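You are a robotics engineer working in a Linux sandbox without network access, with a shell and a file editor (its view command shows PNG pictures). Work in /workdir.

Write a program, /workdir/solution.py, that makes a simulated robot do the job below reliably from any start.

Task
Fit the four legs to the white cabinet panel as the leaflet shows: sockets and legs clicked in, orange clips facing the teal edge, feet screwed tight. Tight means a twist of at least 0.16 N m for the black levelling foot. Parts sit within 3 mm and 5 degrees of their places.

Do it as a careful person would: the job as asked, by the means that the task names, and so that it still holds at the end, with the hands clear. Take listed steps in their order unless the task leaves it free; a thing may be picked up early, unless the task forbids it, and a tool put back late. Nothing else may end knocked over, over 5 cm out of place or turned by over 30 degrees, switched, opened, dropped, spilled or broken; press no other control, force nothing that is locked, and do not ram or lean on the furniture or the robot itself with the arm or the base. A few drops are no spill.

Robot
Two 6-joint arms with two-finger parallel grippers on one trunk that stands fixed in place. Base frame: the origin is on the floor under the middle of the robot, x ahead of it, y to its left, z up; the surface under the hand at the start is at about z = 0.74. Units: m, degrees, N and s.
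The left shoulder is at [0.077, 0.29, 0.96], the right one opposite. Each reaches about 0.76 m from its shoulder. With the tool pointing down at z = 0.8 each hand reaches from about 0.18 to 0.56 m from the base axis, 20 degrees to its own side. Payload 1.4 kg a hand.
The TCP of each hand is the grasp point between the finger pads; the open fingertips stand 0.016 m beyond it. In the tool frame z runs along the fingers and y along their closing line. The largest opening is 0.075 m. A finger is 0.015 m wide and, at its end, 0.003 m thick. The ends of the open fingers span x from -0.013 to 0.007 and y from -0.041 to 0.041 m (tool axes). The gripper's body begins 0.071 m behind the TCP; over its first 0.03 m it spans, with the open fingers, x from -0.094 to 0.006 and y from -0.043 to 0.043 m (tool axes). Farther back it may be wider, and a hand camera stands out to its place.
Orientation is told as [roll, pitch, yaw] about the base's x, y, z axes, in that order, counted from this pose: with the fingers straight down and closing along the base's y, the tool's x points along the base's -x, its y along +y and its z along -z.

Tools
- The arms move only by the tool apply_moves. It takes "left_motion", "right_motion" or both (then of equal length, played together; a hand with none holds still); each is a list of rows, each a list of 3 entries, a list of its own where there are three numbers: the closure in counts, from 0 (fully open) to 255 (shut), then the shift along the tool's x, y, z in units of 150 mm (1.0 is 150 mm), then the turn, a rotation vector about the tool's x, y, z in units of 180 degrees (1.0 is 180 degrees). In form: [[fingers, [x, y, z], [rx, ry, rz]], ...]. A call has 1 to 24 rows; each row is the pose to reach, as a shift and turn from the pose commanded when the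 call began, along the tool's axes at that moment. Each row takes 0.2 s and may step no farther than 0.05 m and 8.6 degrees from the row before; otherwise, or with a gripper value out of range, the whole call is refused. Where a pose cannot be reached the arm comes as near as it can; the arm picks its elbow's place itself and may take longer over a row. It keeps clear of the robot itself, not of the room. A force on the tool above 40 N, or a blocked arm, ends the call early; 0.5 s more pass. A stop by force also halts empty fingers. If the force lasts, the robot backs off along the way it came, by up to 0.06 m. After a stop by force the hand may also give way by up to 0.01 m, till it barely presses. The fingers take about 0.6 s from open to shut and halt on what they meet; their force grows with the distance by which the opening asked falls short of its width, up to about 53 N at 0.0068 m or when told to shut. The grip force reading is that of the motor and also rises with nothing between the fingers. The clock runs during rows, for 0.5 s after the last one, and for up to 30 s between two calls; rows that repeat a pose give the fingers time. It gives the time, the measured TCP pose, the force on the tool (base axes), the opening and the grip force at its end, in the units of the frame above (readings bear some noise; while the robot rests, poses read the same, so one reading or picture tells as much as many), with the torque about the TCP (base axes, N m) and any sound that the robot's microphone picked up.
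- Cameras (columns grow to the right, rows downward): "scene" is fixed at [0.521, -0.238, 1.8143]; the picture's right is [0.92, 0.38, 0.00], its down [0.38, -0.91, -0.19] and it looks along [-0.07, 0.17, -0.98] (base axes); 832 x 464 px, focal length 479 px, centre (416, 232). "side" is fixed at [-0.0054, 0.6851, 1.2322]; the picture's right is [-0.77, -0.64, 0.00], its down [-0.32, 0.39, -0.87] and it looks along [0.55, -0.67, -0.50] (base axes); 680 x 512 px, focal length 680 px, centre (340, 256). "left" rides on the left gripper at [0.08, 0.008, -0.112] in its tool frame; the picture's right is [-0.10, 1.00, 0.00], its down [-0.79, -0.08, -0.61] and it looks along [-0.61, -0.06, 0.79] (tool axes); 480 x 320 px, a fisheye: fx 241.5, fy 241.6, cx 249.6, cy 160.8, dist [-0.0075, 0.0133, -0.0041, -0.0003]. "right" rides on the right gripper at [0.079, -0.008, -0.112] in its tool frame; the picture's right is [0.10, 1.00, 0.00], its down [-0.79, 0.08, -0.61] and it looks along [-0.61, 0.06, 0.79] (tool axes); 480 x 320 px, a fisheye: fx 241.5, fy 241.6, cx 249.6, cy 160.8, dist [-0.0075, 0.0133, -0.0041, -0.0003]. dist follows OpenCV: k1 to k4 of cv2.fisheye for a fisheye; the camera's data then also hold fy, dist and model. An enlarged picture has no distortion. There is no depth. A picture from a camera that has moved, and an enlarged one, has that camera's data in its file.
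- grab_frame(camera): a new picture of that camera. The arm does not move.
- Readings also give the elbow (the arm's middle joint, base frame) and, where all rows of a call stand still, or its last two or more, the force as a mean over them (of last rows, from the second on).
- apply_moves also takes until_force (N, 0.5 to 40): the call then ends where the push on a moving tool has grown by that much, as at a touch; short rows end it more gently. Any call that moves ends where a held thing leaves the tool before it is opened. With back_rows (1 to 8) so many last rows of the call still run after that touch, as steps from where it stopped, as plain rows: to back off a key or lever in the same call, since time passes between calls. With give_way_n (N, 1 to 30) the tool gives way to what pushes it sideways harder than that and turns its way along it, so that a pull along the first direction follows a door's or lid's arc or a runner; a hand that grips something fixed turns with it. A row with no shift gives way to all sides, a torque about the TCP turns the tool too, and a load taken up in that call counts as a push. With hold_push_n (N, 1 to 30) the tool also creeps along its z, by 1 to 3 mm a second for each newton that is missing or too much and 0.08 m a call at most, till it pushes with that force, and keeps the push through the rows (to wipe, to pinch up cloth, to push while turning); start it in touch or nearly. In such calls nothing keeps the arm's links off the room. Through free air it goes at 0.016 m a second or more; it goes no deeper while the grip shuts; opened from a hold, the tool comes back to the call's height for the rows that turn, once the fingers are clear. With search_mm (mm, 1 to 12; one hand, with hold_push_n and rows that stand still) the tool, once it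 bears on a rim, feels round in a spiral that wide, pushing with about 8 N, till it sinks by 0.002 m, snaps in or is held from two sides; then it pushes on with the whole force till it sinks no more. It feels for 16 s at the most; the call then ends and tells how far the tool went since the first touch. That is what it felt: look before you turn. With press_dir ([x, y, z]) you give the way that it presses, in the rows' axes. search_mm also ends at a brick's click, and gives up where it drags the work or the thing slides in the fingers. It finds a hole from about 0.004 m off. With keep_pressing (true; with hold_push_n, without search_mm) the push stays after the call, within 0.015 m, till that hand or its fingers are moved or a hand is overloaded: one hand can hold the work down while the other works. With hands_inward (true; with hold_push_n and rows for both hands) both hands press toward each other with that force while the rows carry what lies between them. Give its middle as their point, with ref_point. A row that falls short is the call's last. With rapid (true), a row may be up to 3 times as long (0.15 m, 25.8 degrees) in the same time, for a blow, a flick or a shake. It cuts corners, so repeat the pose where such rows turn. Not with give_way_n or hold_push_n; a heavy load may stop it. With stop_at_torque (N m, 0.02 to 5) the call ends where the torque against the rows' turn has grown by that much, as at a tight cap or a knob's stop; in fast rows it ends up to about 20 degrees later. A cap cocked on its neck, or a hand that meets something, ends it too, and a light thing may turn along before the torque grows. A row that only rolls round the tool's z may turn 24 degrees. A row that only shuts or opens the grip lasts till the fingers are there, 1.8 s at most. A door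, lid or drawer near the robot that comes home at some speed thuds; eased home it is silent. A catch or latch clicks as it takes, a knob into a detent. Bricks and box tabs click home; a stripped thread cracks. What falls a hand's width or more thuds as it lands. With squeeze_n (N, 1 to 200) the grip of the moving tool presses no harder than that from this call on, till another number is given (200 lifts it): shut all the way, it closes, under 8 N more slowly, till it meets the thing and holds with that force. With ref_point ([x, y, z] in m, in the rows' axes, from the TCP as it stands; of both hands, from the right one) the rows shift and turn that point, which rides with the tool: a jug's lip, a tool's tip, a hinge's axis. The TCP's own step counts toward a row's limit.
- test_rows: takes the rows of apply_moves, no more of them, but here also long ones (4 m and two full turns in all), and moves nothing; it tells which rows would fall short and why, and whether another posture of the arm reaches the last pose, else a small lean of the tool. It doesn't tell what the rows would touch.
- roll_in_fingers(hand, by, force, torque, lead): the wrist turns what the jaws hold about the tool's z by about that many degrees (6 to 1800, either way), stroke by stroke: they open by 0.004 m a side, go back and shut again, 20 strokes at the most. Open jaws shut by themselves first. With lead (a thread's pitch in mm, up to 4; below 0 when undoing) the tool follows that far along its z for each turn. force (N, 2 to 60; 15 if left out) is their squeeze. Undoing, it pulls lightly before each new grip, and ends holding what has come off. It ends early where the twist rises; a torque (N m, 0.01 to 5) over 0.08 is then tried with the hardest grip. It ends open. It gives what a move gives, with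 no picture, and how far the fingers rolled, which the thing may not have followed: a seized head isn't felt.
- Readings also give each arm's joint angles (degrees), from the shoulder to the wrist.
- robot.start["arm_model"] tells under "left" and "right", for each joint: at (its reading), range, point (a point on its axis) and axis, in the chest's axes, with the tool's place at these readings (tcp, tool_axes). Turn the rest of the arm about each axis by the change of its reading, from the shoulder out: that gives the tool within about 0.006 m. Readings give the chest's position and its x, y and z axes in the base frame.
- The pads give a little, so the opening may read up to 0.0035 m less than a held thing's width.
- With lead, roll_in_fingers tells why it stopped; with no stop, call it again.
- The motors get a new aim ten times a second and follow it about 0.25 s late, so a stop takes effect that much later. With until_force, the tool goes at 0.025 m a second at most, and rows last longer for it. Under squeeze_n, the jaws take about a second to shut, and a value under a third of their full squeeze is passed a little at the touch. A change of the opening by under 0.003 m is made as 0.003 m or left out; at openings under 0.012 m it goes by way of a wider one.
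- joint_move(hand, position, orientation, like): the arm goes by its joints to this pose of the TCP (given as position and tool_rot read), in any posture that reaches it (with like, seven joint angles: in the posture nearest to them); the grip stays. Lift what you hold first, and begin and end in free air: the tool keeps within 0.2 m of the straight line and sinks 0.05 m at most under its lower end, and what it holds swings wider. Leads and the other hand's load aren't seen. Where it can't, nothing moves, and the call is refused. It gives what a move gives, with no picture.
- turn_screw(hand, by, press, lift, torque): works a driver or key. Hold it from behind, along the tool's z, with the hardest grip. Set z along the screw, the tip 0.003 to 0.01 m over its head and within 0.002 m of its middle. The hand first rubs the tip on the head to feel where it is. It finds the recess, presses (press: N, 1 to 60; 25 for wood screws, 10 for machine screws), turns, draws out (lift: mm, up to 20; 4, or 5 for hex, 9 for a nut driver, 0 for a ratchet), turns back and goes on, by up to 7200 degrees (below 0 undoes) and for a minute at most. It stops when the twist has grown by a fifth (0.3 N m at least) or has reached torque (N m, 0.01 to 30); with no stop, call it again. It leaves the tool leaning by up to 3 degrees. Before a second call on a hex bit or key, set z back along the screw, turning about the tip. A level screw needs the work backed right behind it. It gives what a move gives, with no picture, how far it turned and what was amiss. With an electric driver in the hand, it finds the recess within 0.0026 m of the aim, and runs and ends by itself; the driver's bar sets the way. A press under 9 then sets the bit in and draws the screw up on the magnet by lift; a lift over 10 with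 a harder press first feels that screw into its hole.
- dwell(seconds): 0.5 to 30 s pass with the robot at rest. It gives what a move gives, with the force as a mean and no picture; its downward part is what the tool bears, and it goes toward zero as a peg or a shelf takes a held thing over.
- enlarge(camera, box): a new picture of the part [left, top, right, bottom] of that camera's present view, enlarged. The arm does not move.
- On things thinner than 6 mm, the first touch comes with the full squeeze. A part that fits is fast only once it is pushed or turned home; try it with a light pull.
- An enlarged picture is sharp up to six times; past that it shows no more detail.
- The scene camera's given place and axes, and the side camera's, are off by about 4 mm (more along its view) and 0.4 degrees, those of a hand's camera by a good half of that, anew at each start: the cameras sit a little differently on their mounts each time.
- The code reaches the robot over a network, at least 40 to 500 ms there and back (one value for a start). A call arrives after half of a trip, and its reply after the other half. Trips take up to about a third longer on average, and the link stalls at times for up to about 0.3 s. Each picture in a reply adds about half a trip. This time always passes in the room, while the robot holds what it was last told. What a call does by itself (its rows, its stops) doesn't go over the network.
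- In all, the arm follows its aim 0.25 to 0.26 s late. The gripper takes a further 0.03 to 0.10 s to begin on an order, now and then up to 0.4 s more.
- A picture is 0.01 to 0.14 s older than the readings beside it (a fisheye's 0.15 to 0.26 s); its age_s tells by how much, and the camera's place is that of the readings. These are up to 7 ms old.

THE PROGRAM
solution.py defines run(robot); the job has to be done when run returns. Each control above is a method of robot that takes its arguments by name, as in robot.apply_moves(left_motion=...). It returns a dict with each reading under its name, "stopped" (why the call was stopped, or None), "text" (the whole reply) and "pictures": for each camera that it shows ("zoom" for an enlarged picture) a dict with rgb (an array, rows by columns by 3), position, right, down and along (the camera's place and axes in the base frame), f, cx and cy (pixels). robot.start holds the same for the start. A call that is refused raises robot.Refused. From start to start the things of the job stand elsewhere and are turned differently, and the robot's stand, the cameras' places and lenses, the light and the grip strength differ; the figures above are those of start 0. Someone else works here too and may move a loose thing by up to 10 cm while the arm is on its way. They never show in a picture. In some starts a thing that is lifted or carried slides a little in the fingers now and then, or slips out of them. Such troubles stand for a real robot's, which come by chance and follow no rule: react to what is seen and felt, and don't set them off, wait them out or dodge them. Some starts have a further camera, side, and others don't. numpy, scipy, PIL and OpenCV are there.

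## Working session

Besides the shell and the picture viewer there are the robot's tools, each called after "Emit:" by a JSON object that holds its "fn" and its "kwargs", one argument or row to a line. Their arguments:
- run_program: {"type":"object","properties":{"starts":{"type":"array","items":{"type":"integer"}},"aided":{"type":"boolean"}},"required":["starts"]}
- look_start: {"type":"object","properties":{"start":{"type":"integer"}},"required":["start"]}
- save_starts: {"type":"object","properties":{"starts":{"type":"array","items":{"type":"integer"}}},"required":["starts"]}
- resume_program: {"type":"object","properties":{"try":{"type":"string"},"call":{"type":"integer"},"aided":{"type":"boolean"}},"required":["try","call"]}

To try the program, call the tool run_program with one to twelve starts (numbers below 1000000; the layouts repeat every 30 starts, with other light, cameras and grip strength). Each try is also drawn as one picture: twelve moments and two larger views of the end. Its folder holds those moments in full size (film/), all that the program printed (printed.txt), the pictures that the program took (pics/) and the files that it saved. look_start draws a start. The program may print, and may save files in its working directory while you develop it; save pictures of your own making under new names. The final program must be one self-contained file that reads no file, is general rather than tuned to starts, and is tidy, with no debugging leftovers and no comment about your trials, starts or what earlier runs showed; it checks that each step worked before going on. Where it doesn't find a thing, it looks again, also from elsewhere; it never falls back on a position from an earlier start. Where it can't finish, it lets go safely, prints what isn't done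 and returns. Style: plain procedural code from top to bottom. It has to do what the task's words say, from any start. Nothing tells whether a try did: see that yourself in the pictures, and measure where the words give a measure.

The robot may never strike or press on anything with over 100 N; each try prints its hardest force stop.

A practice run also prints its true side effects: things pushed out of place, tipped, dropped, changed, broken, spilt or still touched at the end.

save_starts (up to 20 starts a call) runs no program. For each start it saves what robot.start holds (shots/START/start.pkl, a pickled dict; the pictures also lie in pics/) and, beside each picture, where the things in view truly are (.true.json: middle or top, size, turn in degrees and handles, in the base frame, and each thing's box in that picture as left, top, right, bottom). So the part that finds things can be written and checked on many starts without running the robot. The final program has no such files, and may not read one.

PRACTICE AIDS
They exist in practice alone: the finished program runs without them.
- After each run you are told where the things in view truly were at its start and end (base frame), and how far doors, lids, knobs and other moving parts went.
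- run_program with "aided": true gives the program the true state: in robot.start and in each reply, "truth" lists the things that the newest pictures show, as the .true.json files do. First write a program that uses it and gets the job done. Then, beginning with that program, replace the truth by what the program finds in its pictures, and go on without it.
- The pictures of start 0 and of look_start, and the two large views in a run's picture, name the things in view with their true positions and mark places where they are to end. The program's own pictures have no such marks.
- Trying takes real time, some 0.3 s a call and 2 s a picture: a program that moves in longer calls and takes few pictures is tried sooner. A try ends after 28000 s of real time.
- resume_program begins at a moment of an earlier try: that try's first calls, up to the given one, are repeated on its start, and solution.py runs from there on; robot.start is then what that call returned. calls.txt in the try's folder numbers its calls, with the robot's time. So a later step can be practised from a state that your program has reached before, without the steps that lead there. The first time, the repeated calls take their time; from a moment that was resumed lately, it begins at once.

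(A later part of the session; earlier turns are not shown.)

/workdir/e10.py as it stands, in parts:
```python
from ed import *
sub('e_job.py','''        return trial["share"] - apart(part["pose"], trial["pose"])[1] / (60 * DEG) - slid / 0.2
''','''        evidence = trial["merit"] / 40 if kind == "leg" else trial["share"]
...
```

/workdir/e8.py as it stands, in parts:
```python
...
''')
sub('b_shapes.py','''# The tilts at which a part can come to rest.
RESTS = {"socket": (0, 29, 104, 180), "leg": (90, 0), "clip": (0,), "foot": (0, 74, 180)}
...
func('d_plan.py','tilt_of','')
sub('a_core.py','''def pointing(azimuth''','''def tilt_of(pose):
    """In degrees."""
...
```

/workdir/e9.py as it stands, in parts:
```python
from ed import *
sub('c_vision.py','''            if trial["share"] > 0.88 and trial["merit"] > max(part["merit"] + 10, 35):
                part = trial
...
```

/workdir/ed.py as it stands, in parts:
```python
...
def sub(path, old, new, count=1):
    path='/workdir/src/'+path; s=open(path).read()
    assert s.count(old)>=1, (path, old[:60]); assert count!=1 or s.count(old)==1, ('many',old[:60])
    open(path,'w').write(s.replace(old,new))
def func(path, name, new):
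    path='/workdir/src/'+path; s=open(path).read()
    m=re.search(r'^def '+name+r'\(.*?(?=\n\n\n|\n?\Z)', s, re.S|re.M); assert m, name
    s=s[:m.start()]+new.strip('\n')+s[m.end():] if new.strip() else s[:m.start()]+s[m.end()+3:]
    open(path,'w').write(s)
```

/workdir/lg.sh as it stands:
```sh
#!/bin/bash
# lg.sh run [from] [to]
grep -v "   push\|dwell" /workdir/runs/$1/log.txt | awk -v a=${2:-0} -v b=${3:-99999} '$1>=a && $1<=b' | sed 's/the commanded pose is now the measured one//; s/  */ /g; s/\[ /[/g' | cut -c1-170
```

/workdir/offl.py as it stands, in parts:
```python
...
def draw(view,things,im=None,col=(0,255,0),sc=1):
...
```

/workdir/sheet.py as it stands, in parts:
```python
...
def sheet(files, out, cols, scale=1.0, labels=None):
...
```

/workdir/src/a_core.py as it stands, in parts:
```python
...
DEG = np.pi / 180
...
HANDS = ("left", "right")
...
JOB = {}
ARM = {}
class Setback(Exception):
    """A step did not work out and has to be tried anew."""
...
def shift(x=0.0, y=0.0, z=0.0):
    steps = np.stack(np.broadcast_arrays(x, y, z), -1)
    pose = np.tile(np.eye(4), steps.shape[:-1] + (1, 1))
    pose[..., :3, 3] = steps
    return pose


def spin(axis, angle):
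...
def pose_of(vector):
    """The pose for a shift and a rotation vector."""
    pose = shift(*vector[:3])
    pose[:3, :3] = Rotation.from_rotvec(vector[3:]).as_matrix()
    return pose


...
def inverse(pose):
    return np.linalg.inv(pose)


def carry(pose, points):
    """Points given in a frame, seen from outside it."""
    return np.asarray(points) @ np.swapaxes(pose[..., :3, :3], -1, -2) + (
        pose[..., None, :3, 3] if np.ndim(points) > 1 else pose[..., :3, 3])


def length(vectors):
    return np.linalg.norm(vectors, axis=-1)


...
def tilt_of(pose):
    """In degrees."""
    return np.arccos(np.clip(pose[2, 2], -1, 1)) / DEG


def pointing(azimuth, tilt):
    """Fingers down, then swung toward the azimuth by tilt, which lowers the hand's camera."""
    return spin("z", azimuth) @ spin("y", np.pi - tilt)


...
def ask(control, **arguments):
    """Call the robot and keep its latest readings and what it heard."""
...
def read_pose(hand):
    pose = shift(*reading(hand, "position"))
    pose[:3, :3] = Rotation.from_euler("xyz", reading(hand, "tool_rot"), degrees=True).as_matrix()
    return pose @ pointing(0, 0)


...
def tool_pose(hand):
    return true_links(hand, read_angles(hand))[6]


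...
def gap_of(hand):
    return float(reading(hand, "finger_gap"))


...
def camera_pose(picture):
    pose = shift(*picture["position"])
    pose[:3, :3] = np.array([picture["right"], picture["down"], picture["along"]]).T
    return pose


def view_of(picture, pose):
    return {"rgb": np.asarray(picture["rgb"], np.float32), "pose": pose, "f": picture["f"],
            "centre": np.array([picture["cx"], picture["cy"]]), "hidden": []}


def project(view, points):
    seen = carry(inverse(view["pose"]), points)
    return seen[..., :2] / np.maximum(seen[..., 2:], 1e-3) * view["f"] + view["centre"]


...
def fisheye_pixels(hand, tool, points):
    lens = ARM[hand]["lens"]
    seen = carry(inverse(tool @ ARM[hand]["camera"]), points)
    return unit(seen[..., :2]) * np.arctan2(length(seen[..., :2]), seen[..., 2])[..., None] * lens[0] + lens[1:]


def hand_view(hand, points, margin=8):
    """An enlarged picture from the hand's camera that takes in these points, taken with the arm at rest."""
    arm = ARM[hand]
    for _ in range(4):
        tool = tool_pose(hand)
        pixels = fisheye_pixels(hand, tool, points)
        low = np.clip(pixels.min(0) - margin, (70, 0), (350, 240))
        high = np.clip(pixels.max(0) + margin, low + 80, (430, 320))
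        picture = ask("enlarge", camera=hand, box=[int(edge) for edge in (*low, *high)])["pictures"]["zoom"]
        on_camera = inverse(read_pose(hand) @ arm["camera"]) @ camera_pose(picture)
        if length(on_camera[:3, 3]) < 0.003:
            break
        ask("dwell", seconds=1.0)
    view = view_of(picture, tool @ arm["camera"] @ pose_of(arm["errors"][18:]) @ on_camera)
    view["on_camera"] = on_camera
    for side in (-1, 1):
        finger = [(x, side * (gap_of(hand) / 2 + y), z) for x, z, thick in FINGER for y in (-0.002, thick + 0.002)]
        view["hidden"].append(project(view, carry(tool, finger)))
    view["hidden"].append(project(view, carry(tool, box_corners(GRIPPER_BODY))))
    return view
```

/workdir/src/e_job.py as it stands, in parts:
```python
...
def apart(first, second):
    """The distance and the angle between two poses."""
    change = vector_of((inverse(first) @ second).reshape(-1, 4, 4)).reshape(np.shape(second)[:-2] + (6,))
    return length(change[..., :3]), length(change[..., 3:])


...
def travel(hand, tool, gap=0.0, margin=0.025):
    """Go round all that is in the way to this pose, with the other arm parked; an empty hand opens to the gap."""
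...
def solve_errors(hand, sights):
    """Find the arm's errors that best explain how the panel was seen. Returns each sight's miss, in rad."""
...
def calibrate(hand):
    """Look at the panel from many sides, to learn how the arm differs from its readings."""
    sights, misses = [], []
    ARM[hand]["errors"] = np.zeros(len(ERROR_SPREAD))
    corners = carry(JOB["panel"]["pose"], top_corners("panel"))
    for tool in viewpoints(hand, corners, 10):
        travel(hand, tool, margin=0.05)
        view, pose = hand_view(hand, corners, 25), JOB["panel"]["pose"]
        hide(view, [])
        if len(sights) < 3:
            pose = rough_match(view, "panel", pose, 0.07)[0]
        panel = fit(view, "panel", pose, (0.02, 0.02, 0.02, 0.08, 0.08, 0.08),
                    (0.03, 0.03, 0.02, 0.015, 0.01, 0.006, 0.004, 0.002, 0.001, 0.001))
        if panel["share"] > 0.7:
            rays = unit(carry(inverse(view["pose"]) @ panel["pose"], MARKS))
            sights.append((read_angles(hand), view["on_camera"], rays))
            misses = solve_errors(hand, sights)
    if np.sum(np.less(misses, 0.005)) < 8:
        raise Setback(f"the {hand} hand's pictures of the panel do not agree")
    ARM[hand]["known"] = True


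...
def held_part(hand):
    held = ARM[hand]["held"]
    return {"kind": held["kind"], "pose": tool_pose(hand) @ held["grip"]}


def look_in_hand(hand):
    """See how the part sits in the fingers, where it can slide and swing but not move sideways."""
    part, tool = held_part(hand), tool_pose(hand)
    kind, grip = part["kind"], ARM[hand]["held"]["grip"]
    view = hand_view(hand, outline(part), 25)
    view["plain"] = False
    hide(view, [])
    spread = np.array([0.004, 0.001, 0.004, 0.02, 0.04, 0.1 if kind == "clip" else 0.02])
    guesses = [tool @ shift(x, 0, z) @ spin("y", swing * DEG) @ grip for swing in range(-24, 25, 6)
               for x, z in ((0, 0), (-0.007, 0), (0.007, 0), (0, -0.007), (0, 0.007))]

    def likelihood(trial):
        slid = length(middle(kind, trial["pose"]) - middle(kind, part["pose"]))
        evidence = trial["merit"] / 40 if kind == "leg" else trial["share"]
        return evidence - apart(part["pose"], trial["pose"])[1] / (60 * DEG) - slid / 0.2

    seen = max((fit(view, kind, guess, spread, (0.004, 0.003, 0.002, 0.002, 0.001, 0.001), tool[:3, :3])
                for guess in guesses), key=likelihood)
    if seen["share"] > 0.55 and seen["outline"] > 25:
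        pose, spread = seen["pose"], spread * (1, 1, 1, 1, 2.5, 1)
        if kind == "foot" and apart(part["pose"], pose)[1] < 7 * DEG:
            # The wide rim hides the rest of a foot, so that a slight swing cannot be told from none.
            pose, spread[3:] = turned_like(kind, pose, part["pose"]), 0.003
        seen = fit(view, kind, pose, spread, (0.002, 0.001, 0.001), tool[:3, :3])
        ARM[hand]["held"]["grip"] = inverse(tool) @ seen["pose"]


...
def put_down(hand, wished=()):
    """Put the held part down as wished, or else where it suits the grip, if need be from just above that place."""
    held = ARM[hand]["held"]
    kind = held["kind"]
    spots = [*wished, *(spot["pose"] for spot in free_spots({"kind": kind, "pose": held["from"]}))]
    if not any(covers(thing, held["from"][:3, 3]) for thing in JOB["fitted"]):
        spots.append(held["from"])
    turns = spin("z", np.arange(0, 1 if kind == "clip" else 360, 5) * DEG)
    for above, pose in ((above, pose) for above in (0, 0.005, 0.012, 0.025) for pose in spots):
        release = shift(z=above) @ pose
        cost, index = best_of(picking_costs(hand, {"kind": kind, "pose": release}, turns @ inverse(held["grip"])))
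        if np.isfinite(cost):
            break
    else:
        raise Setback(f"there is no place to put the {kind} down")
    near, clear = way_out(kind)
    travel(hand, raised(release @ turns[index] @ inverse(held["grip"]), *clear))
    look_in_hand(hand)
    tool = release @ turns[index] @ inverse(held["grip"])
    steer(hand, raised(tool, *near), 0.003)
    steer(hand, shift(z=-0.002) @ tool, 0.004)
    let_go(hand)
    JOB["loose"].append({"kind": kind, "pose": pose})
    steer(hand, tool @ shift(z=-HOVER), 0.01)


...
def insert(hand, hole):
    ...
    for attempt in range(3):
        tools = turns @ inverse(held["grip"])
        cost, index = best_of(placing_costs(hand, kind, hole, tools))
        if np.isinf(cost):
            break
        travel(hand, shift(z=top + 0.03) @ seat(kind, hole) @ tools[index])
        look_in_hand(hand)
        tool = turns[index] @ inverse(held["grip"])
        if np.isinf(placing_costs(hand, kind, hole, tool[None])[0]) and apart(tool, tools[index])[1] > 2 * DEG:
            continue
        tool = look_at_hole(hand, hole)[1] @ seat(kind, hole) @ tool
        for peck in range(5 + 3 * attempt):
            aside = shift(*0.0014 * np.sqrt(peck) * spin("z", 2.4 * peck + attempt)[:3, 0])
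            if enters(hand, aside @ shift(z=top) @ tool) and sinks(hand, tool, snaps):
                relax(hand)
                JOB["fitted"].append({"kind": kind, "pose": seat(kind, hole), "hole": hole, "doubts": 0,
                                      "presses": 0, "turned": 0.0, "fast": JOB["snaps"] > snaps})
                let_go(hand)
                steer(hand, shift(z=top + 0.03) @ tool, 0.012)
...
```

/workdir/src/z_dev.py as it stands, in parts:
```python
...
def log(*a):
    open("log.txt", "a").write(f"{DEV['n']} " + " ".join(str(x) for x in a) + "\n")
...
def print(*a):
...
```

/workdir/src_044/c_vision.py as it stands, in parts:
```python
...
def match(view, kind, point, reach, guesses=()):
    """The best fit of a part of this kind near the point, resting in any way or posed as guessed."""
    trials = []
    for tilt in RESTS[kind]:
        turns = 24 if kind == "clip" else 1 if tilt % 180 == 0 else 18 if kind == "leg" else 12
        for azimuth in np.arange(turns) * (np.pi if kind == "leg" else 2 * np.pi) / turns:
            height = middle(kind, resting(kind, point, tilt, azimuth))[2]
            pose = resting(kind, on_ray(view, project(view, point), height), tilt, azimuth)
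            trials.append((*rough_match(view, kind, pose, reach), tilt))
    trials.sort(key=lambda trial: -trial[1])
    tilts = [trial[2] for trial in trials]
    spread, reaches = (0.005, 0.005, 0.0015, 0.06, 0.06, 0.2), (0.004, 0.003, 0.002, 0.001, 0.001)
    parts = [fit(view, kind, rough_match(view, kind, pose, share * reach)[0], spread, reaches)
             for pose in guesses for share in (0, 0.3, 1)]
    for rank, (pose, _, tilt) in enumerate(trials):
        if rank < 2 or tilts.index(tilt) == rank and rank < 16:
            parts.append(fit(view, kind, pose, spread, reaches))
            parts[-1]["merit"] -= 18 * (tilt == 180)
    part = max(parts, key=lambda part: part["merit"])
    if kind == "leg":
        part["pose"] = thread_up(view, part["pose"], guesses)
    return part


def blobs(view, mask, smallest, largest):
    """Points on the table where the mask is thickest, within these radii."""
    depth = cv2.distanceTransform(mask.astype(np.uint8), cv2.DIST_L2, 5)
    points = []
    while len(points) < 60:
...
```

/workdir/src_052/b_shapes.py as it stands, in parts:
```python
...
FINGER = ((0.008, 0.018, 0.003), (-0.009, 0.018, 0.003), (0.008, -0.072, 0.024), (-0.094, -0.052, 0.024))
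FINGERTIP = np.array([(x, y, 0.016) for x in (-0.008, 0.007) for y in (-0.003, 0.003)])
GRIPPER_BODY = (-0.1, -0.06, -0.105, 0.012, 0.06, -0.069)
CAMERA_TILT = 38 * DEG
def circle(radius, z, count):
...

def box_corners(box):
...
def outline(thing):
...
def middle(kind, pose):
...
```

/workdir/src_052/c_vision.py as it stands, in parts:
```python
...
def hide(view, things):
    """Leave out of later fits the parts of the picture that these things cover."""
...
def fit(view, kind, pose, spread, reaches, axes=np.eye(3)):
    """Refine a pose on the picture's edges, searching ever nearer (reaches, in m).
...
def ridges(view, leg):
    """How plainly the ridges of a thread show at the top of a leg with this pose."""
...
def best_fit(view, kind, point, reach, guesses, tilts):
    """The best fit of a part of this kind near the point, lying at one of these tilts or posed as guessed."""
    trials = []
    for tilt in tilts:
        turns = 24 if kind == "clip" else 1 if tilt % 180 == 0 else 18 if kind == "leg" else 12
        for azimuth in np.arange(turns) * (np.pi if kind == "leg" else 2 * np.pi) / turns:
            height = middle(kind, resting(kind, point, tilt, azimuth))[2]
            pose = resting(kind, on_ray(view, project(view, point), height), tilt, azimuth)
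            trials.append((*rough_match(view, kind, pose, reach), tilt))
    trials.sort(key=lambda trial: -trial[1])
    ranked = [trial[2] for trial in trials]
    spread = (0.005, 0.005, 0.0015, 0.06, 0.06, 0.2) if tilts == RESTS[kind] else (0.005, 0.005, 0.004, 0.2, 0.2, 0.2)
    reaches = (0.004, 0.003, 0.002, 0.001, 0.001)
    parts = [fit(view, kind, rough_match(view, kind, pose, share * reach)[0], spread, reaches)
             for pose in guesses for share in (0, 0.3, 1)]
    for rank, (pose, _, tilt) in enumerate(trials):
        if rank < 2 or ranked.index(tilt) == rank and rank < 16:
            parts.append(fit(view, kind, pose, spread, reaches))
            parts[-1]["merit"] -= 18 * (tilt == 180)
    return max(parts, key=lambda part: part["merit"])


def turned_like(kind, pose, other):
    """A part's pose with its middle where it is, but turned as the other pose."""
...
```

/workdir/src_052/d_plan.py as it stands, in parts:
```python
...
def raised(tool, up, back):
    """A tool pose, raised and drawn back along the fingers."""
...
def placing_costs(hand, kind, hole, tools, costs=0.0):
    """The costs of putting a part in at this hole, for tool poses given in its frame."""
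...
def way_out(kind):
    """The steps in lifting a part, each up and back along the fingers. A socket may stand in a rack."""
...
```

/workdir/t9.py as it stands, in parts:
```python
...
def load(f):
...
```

View /tmp/a.png

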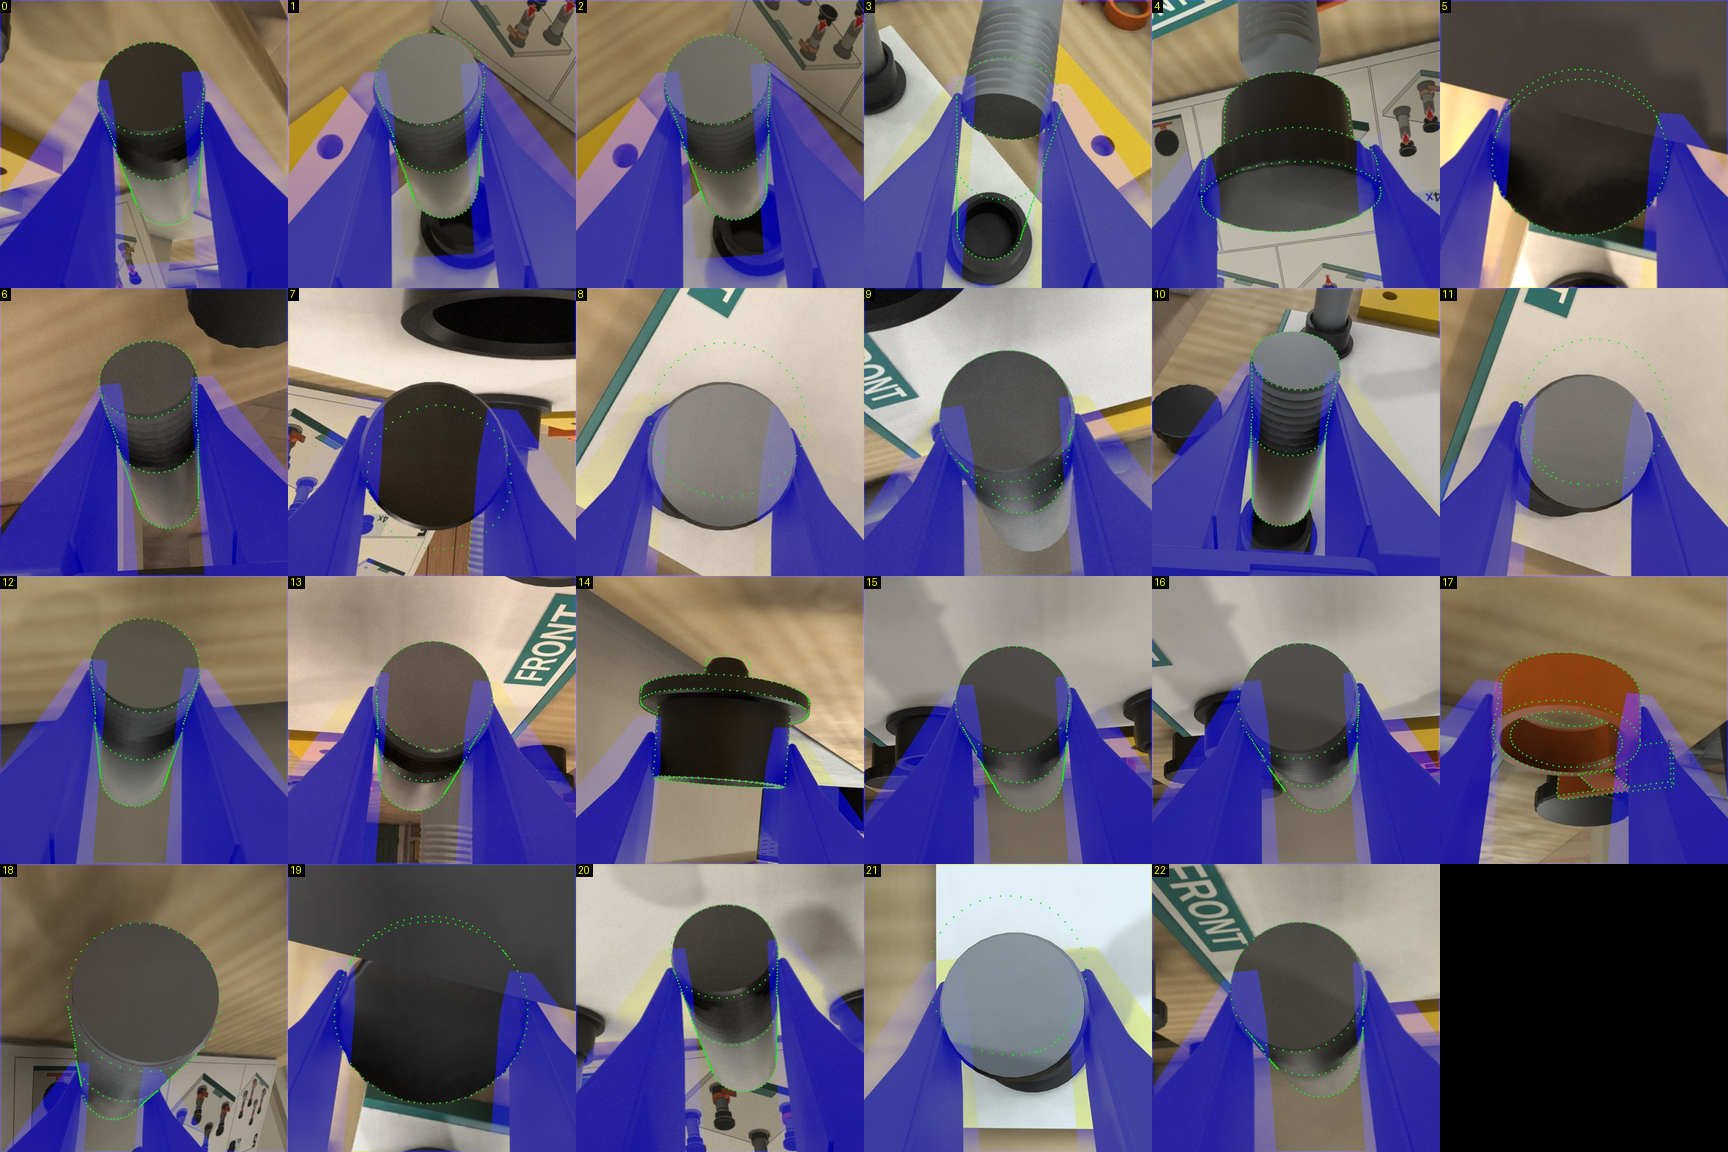

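```bash
cd /workdir && cat > t56.py <<'E'
exec(open('/workdir/t9.py').read().split("if __name__")[0])
for d in sorted(sum([glob.glob(f'runs/{p}_*') for p in sys.argv[1:]],[])):
    for l in open(d+'/log.txt'):
        if ' in_hand ' not in l: continue
        n=int(l.split()[0]); sh=float(l.split('share ')[1].split()[0]); f=f'{d}/z_{n:04d}_hand.pkl'
        if sh>0.86: continue
        v,things,T,S=load(f); hand=[h for h in HANDS if ARM[h]['held']][0]; tool=tool_pose(hand); grip=ARM[hand]['held']['grip']; kind=things[0]['kind']
        spread = np.array([0.004, 0.001, 0.004, 0.02, 0.1, 0.1 if kind == "clip" else 0.02])
        t0=time.time()
        near=fit(v,kind,tool@grip,spread,(0.002,0.001),tool[:3,:3])
        R=[(fit(v,kind,tool@shift(x,0,z)@spin('y',s*DEG)@grip,spread,(0.006,0.004,0.003,0.002,0.001,0.001),tool[:3,:3]),s) for s in range(30,331,15) for x,z in ((0,0.006),)]
        r,s=max(R,key=lambda r:r[0]['merit'])
        print(d[5:],n,kind,f"near {near['share']:.2f} {near['outline']} m{near['merit']:.0f} | wide {s} {r['share']:.2f} {r['outline']} m{r['merit']:.0f} tilt {tilt_of(r['pose']):.0f}",f"{time.time()-t0:.1f}s", '<<<' if r['merit']>near['merit'] else '',flush=True)
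E
python t56.py 052 043 041 | awk '/<<</ || NR<8'; 
```

```text
041_start111 164 socket near 0.81 103 m44 | wide 195 0.71 18 m12 tilt 159 0.4s 
041_start128 413 leg near 0.71 62 m20 | wide 45 0.94 38 m17 tilt 45 0.3s 
041_start128 594 clip near 0.84 80 m31 | wide 180 0.64 40 m11 tilt 177 0.5s 
041_start130 342 leg near 0.79 24 m7 | wide 195 0.92 20 m9 tilt 108 0.4s <<<
041_start130 345 leg near 0.91 23 m10 | wide 240 1.00 16 m7 tilt 122 0.4s 
041_start131 213 leg near 0.73 41 m11 | wide 30 0.75 35 m9 tilt 70 0.3s 
041_start131 236 leg near 0.80 34 m12 | wide 240 1.00 21 m11 tilt 159 0.3s 
043_start133 244 leg near 0.58 71 m9 | wide 45 0.78 36 m10 tilt 52 0.3s <<<
043_start135 364 leg near 0.85 34 m13 | wide 315 0.96 26 m14 tilt 40 0.3s <<<
043_start138 510 leg near 0.64 57 m8 | wide 255 0.88 25 m10 tilt 166 0.3s <<<
043_start160 1075 foot near 0.45 60 m-6 | wide 315 0.53 62 m5 tilt 42 0.3s <<<
052_start204 317 leg near 0.60 58 m8 | wide 90 0.64 59 m11 tilt 83 0.3s <<<
052_start220 839 foot near 0.46 56 m-7 | wide 315 0.43 64 m-2 tilt 44 0.3s <<<
```

```bash
cd /workdir && cat > t57.py <<'E'
exec(open('/workdir/t9.py').read().split("if __name__")[0])
v,things,T,S=load('runs/052_start204/z_0317_hand.pkl'); hand='right'; tool=tool_pose(hand); grip=ARM[hand]['held']['grip']; kind='leg'
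spread = np.array([0.004, 0.001, 0.004, 0.02, 0.1, 0.02]); R=[]
for s in range(60,121,10):
    for x,z in ((0,0),(0.008,0),(-0.008,0),(0,0.008),(0,-0.008),(0.008,0.008),(-0.008,0.008)):
        r=fit(v,kind,tool@shift(x,0,z)@spin('y',s*DEG)@grip,spread,(0.006,0.004,0.003,0.002,0.001,0.001),tool[:3,:3]); R.append((r['merit'],s,x,z,r))
R.sort(key=lambda r:-r[0])
for m,s,x,z,r in R[:6]: print(f"{m:.0f}",s,x,z,f"{r['share']:.2f}",r['outline'],tilt_of(r['pose']),(inverse(tool)@r['pose']@shift(z=0.078))[:3,3]*1000,ridges(v,r['pose']))
print((grip@shift(z=0.078))[:3,3]*1000, ridges(v,tool@grip))
sheet([draw(v,[r[4]]) for r in R[:3]],'/tmp/a.png',3,1)
E
python t57.py
```

```text
16 90 0 -0.008 0.80 53 88.2588805121925 [-0.9 -1.9 -2.5] 0.33851229476425054
12 110 -0.008 0 0.74 45 109.13050787943902 [-8.9 -0.8  5.7] 0.5279920253931031
12 100 -0.008 0 0.74 48 100.56832423149083 [-8.3 -1.1  2.1] 0.5051480505777052
12 90 0 0.008 0.64 59 83.56337137908135 [ 2.4 -1.2  4.5] 0.5410054969459678
11 90 0.008 0 0.68 59 84.2487377517113 [ 4.1 -1.3  2.6] 0.5422359616055845
11 80 0.008 0 0.64 63 81.76460678404426 [ 4.  -1.4  2.6] 0.4854758024689248
[-3.6 -1.9 -1.2] 0.1193206143606701
```

View /tmp/a.png

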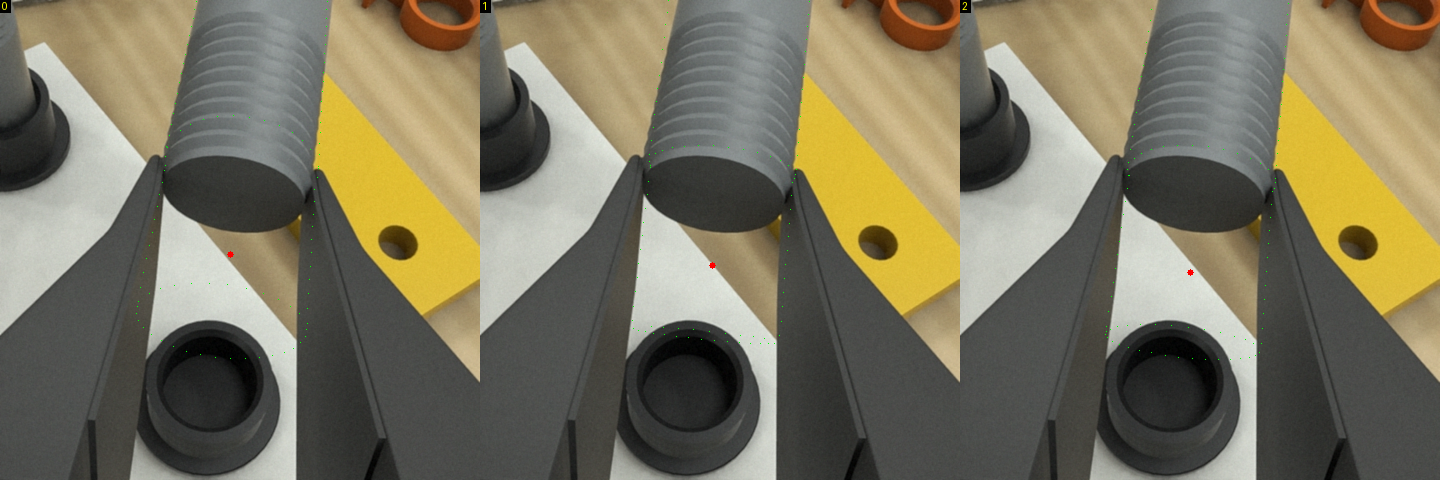

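```bash
cd /workdir && grep -n "GRIPPER_BODY" src/*.py && python - <<'E'
from ed import *
func('a_core.py','hand_view','''
def hand_view(hand, points, margin=8):
    """An enlarged picture from the hand's camera that takes in these points."""
    arm = ARM[hand]
    pixels = fisheye_pixels(hand, tool_pose(hand), points)
    low = np.clip(pixels.min(0) - margin, (70, 0), (350, 240))
    high = np.clip(pixels.max(0) + margin, low + 80, (430, 320))
    picture = ask("enlarge", camera=hand, box=[int(edge) for edge in (*low, *high)])["pictures"]["zoom"]
    tool, on_camera = tool_pose(hand), inverse(read_pose(hand) @ arm["camera"]) @ camera_pose(picture)
    on_camera[:3, 3] = 0
    view = view_of(picture, tool @ arm["camera"] @ pose_of(arm["errors"][18:]) @ on_camera)
    view["on_camera"] = on_camera
    for side in (-1, 1):
        finger = [(x, side * (gap_of(hand) / 2 + y), z) for x, z, thick in FINGER for y in (-0.002, thick + 0.002)]
        view["hidden"].append(project(view, carry(tool, finger)))
    view["hidden"].append(project(view, carry(tool, box_corners(GRIPPER_BODY))))
    return view
''')
sub('b_shapes.py','GRIPPER_BODY = (-0.1, -0.06, -0.105,','GRIPPER_BODY = (-0.1, -0.06, -0.145,')
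sub('e_job.py','''    if np.sum(np.less(misses, 0.005)) < 8:
        raise Setback(f"the {hand} hand's pictures of the panel do not agree")
''','''    sights = [sight for sight, miss in zip(sights, misses) if miss < 0.004]
    if len(sights) < 8 or solve_errors(hand, sights).max() > 0.004:
        raise Setback(f"the {hand} hand's pictures of the panel do not agree")
''')
E
cat > t58.py <<'E'
exec(open('/workdir/t9.py').read().split("if __name__")[0])
v,things,T,S=load('runs/052_start203/z_0260_hole.pkl'); hand=[h for h in HANDS if ARM[h]['held']][0]; ims=[]
for k in range(2):
    if k: v['hidden'].append(project(v, carry(tool_pose(hand), box_corners(GRIPPER_BODY))))
    hide(v,JOB['loose']+JOB['fitted']); p=fit(v,'panel',JOB['panel']['pose'],(0.005, 0.005, 0.002, 0.015, 0.015, 0.03),(0.01, 0.007, 0.005, 0.003, 0.002, 0.001)); print(p['share'],p['outline'])
    im=draw(v,[p]); im[v['open']<0.5,2]=160; ims.append(im)
sheet(ims,'/tmp/a.png',2,1)
E
python t58.py
```

```text
src/a_core.py:328:    view["hidden"].append(project(view, carry(tool, box_corners(GRIPPER_BODY))))
src/b_shapes.py:37:GRIPPER_BODY = (-0.1, -0.06, -0.105, 0.012, 0.06, -0.069)
0.21052631578947367 19
0.0 1
```

View /tmp/a.png

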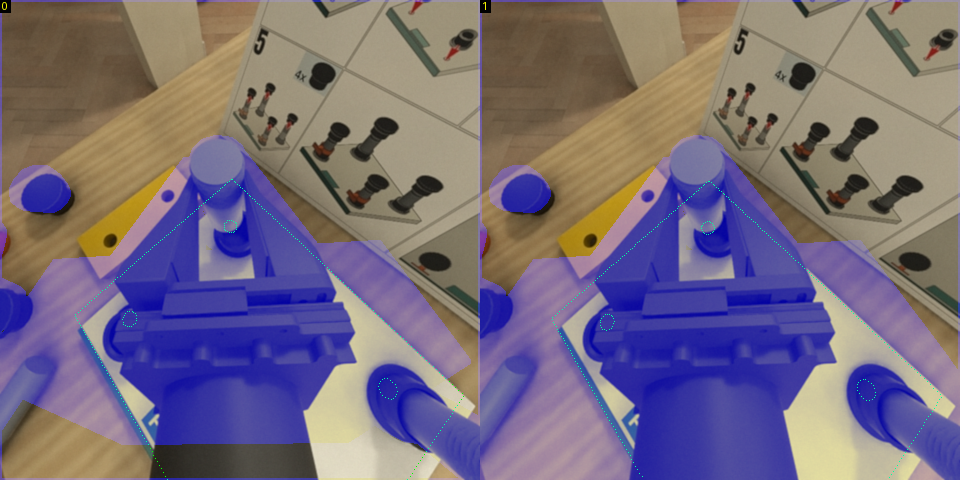

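```bash
cd /workdir && cat > t58.py <<'E'
exec(open('/workdir/t9.py').read().split("if __name__")[0])
ims=[]
import re
fs=['runs/052_start203/z_0260_hole.pkl']
for d in sorted(glob.glob('runs/052_*')):
    for l in open(d+'/log.txt'):
        if ' narrow ' in l: fs.append(f"{d}/z_{int(l.split()[0]):04d}_hole.pkl")
print(len(fs))
for f in fs[:1]+fs[2::max(len(fs)//5,1)][:5]:
    v,things,T,S=load(f); hand=min(HANDS,key=lambda h:length(tool_pose(h)[:3,3]-v['pose'][:3,3]))
    del v['hidden'][2]
    for box in ((-0.096, -0.047, -0.097, 0.008, 0.047, -0.069),(-0.076,-0.032,-0.15,-0.012,0.032,-0.097)):
        v['hidden'].append(project(v, carry(tool_pose(hand), box_corners(box))))
    hide(v,JOB['loose']+JOB['fitted']); p=fit(v,'panel',JOB['panel']['pose'],(0.005, 0.005, 0.002, 0.015, 0.015, 0.03),(0.01, 0.007, 0.005, 0.003, 0.002, 0.001)); print(f,p['share'],p['outline'],things[-1]['share'],things[-1]['outline'])
    im=draw(v,[p]); im[v['open']<0.5,2]=160; ims.append(im)
sheet(ims,'/tmp/a.png',3,1)
E
python t58.py
```

```text
23
runs/052_start203/z_0260_hole.pkl 0.7333333333333333 30 0.21052631578947367 19
runs/052_start202/z_0297_hole.pkl 1.0 78 1.0 64
runs/052_start203/z_0475_hole.pkl 0.9989604195977888 117 0.9984451645896548 105
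runs/052_start204/z_0984_hole.pkl 0.9911504424778761 113 0.9911504424778761 113
runs/052_start208/z_0334_hole.pkl 0.9566505871071721 151 0.9961116830195029 127
runs/052_start209/z_0366_hole.pkl 1.0 30 0.9 10
```

View /tmp/a.png

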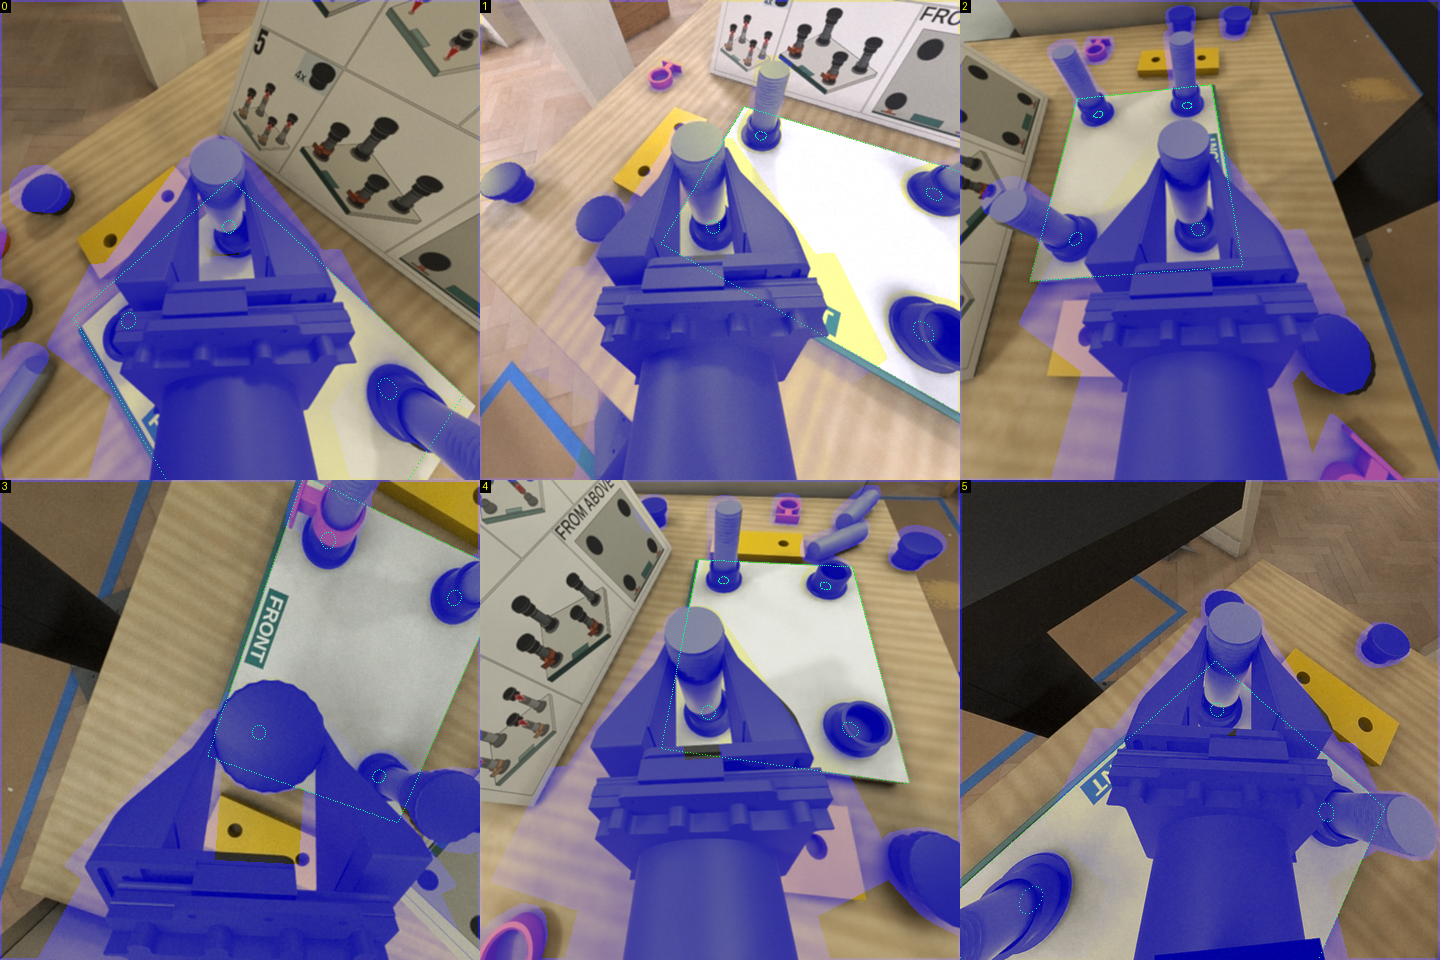

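```bash
cd /workdir && python - <<'E'
from ed import *
sub('b_shapes.py','GRIPPER_BODY = (-0.1, -0.06, -0.145, 0.012, 0.06, -0.069)','GRIPPER_BOXES = ((-0.096, -0.047, -0.097, 0.008, 0.047, -0.069), (-0.076, -0.032, -0.15, -0.012, 0.032, -0.097))')
sub('a_core.py','''    view["hidden"].append(project(view, carry(tool, box_corners(GRIPPER_BODY))))
''','''    view["hidden"] += [project(view, carry(tool, box_corners(box))) for box in GRIPPER_BOXES]
''')
func('e_job.py','look_in_hand','''
def view_in_hand(hand, points):
    view = dict(hand_view(hand, points, 25), plain=False)
    hide(view, [])
    return view


def look_in_hand(hand):
    """See how the part sits in the fingers, where it can slide and swing but not move sideways."""
    part, tool = held_part(hand), tool_pose(hand)
    kind, grip = part["kind"], ARM[hand]["held"]["grip"]
    spread = np.array([0.004, 0.001, 0.004, 0.02, 0.04, 0.1 if kind == "clip" else 0.02])
    slides = shift([0, -0.007, 0.007, 0, 0], 0, [0, 0, 0, -0.007, 0.007])[:, None]

    def fits(view, guesses):
        return [fit(view, kind, guess, spread, (0.004, 0.003, 0.002, 0.002, 0.001, 0.001), tool[:3, :3])
                for guess in guesses.reshape(-1, 4, 4)]

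    def likelihood(trial):
        slid = length(middle(kind, trial["pose"]) - middle(kind, part["pose"]))
        evidence = trial["merit"] / 40 if kind == "leg" else trial["share"]
        return evidence - apart(part["pose"], trial["pose"])[1] / (60 * DEG) - slid / 0.2

    view = view_in_hand(hand, outline(part))
    seen = max(fits(view, tool @ slides @ spin("y", np.arange(-24, 25, 6) * DEG) @ grip), key=likelihood)
    if kind == "leg" and seen["share"] < 0.75:
        # A leg that slips swings down and may hang from its very end.
        swings = tool @ slides[:, None] @ spin("y", np.arange(0, 360, 10) * DEG) @ shift(z=[[-0.09], [-0.105]])
        wide = view_in_hand(hand, swings[0, 0, :, :3, 3])
        swung = max(fits(wide, swings), key=lambda trial: trial["merit"])
        if swung["share"] > 0.8 and swung["merit"] > max(seen["merit"], fits(wide, seen["pose"])[0]["merit"]) + 12:
            view, seen = wide, swung
    if seen["share"] > 0.55 and seen["outline"] > 25:
        pose, spread = seen["pose"], spread * (1, 1, 1, 1, 2.5, 1)
        if kind == "foot" and apart(part["pose"], pose)[1] < 7 * DEG:
            # The wide rim hides the rest of a foot, so that a slight swing cannot be told from none.
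            pose, spread[3:] = turned_like(kind, pose, part["pose"]), 0.003
        seen = fit(view, kind, pose, spread, (0.002, 0.001, 0.001), tool[:3, :3])
        ARM[hand]["held"]["grip"] = inverse(tool) @ seen["pose"]
''')
E
python - <<'E'
exec(open('/workdir/t9.py').read().split("if __name__")[0])
v,things,T,S=load('runs/052_start204/z_0307_hand.pkl'); print(ARM['right']['held']['grip']); print(pointing(0,0))
E
```

```text
[[ 0.4  0.   0.9 -0.1]
 [-0.  -1.   0.   0. ]
 [ 0.9 -0.  -0.4  0. ]
 [ 0.   0.   0.   1. ]]
[[-1.  0.  0.  0.]
 [ 0.  1.  0.  0.]
 [-0.  0. -1.  0.]
 [ 0.  0.  0.  1.]]
```

```bash
cd /workdir && python - <<'E'
from ed import *
sub('e_job.py','''        if np.isinf(placing_costs(hand, kind, hole, tool[None])[0]) and apart(tool, tools[index])[1] > 2 * DEG:
            continue
''','''        swing = apart(tool, tools[index])[1]
        if swing > 25 * DEG or swing > 2 * DEG and np.isinf(placing_costs(hand, kind, hole, tool[None])[0]):
            continue
''')
sub('e_job.py','''    near, clear = way_out(kind)
    travel(hand, raised(release @ turns[index] @ inverse(held["grip"]), *clear))
    look_in_hand(hand)
    tool = release @ turns[index] @ inverse(held["grip"])
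''','''    (near, clear), planned = way_out(kind), release @ turns[index] @ inverse(held["grip"])
    travel(hand, raised(planned, *clear))
    look_in_hand(hand)
    tool = release @ turns[index] @ inverse(held["grip"])
    if apart(planned, tool)[1] > 25 * DEG:
        raise Setback(f"the {kind} has swung round in the fingers")
''')
sub('c_vision.py','''    return max(parts, key=lambda part: part["merit"])


def turned_like''','''    part = max(parts, key=lambda part: part["merit"])
    if "on_camera" in view and part["share"] < 0.9 and tilt_of(part["pose"]) < 160:
        # An edge near by, such as the table's, may have caught the fit, so try again from just beside it.
        centre = shift(*middle(kind, part["pose"]))
        jogs = shift(*circle(0.003, 0, 6).T)[:, None] @ centre @ spin("z", np.array([-3, 0, 3]) * DEG) @ inverse(centre)
        parts = [fit(view, kind, jog @ part["pose"], spread, reaches[2:]) for jog in jogs.reshape(-1, 4, 4)]
    return max(parts + [part], key=lambda part: part["merit"])


def turned_like''')
E
python t47.py poor 043 052 | sed 's/  */ /g; s/\[ /[/g'
```

```text
043_start133 316 leg old 0.79 [1.8 1.9 0.3] 89 new 0.82 152 m53 [2. 1.7 0.4] tilt 89/90 leg 0s
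043_start135 314 leg old 0.76 [-1.6 -0.5 0. ] 89 new 0.82 125 m46 [-2.8 0.6 0.1] tilt 90/90 leg 0s
043_start135 374 leg old 0.64 [-0.2 -0.9 0.1] 90 new 0.65 119 m21 [-0.2 -3.2 0.8] tilt 89/90 leg 1s
043_start136 281 leg old 0.79 [-2.3 -3.3 0.4] 89 new 0.81 122 m44 [-2.3 -3.3 0.5] tilt 89/90 leg 0s
043_start136 346 leg old 0.72 [0.8 0.3 -0.4] 89 new 0.73 118 m27 [0.8 0.4 -0.3] tilt 89/90 leg 1s
043_start136 546 foot old 0.79 [-3.6 -2.4 2.7] 1 new 0.88 128 m60 [-3.2 -1.6 2.4] tilt 0/0 foot 0s
043_start138 378 leg old 0.76 [1.2 0.3 -0.8] 91 new 0.92 151 m68 [1.2 0.5 -0.5] tilt 90/90 leg 0s
043_start138 481 leg old 0.76 [-5.3 -3.8 2.4] 93 new 0.77 150 m40 [-5.4 -3.8 2.5] tilt 93/90 leg 1s
043_start138 501 leg old 0.65 [0.7 -1.1 -0.3] 90 new 0.85 125 m42 [0.9 -0.6 0.4] tilt 89/90 leg 0s
043_start138 544 leg old 0.75 [2.9 -0.7 -2.2] 89 new 0.90 134 m54 [1.7 -0.3 -0.3] tilt 92/90 leg 0s
043_start139 289 leg old 0.64 [-0.4 2. -0.2] 89 new 0.82 156 m50 [-0.2 3. 1. ] tilt 88/90 leg 0s
043_start140 200 leg old 0.79 [0.2 0.2 -1.3] 1 new 0.78 155 m51 [0.2 0.2 -1.3] tilt 0/0 leg 1s
043_start140 343 leg old 0.79 [-5.6 0.8 0.7] 89 new 0.87 142 m53 [-5.8 1.1 0.8] tilt 89/90 leg 0s
043_start160 314 leg old 0.53 [-0.5 -1.8 1.5] 90 new 0.83 152 m55 [-0.8 -2.3 1.6] tilt 90/90 leg 0s
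043_start160 325 leg old 0.56 [-1.1 -2.1 0.9] 90 new 0.79 152 m49 [-0.9 -2.2 0.9] tilt 90/90 leg 1s
043_start160 1266 foot old 0.51 [-1. 3. -4.6] 72 new 0.51 96 m-1 [-1. 3.5 -4.3] tilt 73/137 foot 1s
043_start160 1416 foot old 0.50 [-13.8 -15.8 -0.3] 74 new 0.54 94 m4 [-14.5 -16.2 0.4] tilt 76/137 foot 1s
043_start160 1442 foot old 0.25 [2.9 -2.2 -13.2] 6 new 0.28 97 m-20 [0.6 4.1 -15.7] tilt 0/137 foot 1s
043_start187 351 leg old 0.72 [-2. -2.7 -1.1] 90 new 0.93 156 m68 [-0.5 -1.9 1.1] tilt 91/90 leg 0s
052_start203 248 leg old 0.73 [4.5 -5. 3.9] 91 new 0.88 153 m66 [1.1 -3.1 6.6] tilt 89/90 leg 0s
052_start203 281 leg old 0.78 [10.8 -3.2 1.8] 90 new 0.91 111 m46 [11. -0.5 4.3] tilt 89/90 leg 0s
052_start203 398 leg old 0.39 [24.5 31. -0.5] 92 new 0.39 129 m-8 [22.1 28.3 -0.5] tilt 92/90 leg 1s
052_start203 407 leg old 0.75 [-2.7 0.1 1.2] 89 new 0.80 155 m54 [-2.9 -0.3 1.8] tilt 89/90 leg 0s
052_start203 862 foot old 0.44 [6.3 1.9 3.7] 73 new 0.50 96 m-0 [5.9 2.2 3.6] tilt 72/172 foot 1s
052_start203 1174 foot old 0.60 [9.7 -1.8 2.9] 178 new 0.61 125 m16 [7.9 -2.2 4.4] tilt 178/180 foot 1s
052_start203 1199 foot old 0.37 [9.4 -0.2 9.2] 74 new 0.41 129 m-11 [15.7 -0.4 8.1] tilt 73/180 foot 1s
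052_start203 1212 foot old 0.25 [13.3 7.3 8.3] 68 new 0.27 87 m-20 [10.1 8.5 8.8] tilt 68/180 foot 1s
052_start203 1229 foot old 0.37 [11.1 0.6 8.1] 75 new 0.39 130 m-17 [15.7 0.5 7.4] tilt 75/180 foot 1s
052_start203 1242 foot old 0.38 [13.2 1.1 8.4] 74 new 0.40 130 m-14 [14.5 0.3 7.8] tilt 74/180 foot 1s
052_start203 1254 foot old 0.40 [17. 0.4 7.7] 74 new 0.39 130 m-11 [18.6 0.1 7.2] tilt 74/180 foot 1s
052_start203 1268 foot old 0.33 [11.3 0.6 8.9] 74 new 0.39 130 m-11 [17.7 0.3 7.7] tilt 73/180 foot 1s
052_start204 391 leg old 0.52 [4.3 0.5 -1.4] 90 new 0.55 121 m7 [5. 0.4 -2.1] tilt 91/90 leg 1s
052_start207 344 leg old 0.77 [0.2 0.2 1.2] 89 new 0.80 141 m41 [1. 0.8 1.9] tilt 88/90 leg 1s
052_start209 135 socket old 0.00 [32.5 -82.1 -0. ] 29 new 0.00 86 m-62 [35.6 -82.1 -0.1] tilt 29/19 socket 1s
052_start209 254 leg old 0.72 [-3.4 2.8 0.4] 91 new 0.70 154 m38 [-5.2 3. 1.4] tilt 89/90 leg 1s
052_start217 247 leg old 0.64 [-5.2 1.2 3.4] 90 new 0.87 155 m60 [-3.4 0.6 2.8] tilt 91/90 leg 0s
```

```bash
cd /workdir && ./lg.sh 052_start203 840 875 | head -24; python - <<'E'
exec(open('/workdir/t9.py').read().split("if __name__")[0])
ims=[]
for n in (862,1174,1199,1229):
    v,things,T,S=load(f'runs/052_start203/z_{n:04d}_at.pkl'); ims.append(np.clip(v['rgb']*1.5,0,255).astype(np.uint8))
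sheet(ims,'/tmp/a.png',4,0.9)
E
```

```text
840 in_hand share 0.93 found 76 moved [-0.1 2.9 -3. ] [-0. 0.1 0. ] err[-4.6 -1.3 5.2] tilt 0/1
842 in_hand share 0.90 found 77 moved [-0.2 0.2 2.7] [-0. 0.1 0. ] err[2.6 -2.2 6. ] tilt 1/1
843 at_hole share 1.00 found 61 moved [9.2 -1.9 1.7] [-0.1 -0.5 -0.1] | leg 0.64 140 top [1.8 0.4 0.9] tilt 0.3
850 ! stopped in row 5 (left hand): the held thing left the tool; 
851 PRINT Setback: the left arm stopped: stopped in row 5 (left hand): the held thing left the tool; .
851 via persist > fit_part > insert > enters > nudge > move
860 survey fff panel [539.7 82.2] -178.4 off [-3.3 3.1 0. ]
860 STEP ('foot', 0) t 1949
860 plan left 18.0 [687.3 163. 764.9] tilt 72 drag [0.5 -10. ] tool tilt 64
862 look_at share 0.44 found 97 moved [2.8 5.1 -1.2] 135deg err[6.3 1.9 3.7] tilt 73/172
862 PRINT Setback: the foot is not where it was.
862 via persist > fit_part > drag > approach > look_at
869 survey fff panel [539.7 82.2] -178.4 off [-3.3 3.1 0. ]
869 STEP ('foot', 0) t 1975
869 plan left 1.0 [345.4 300.9 756.8] tilt 0 
872 look_at share 0.94 found 126 moved [-5.9 -3.4 3.9] 0deg err[-5.2 -2.6 3.6] tilt 0/0
```

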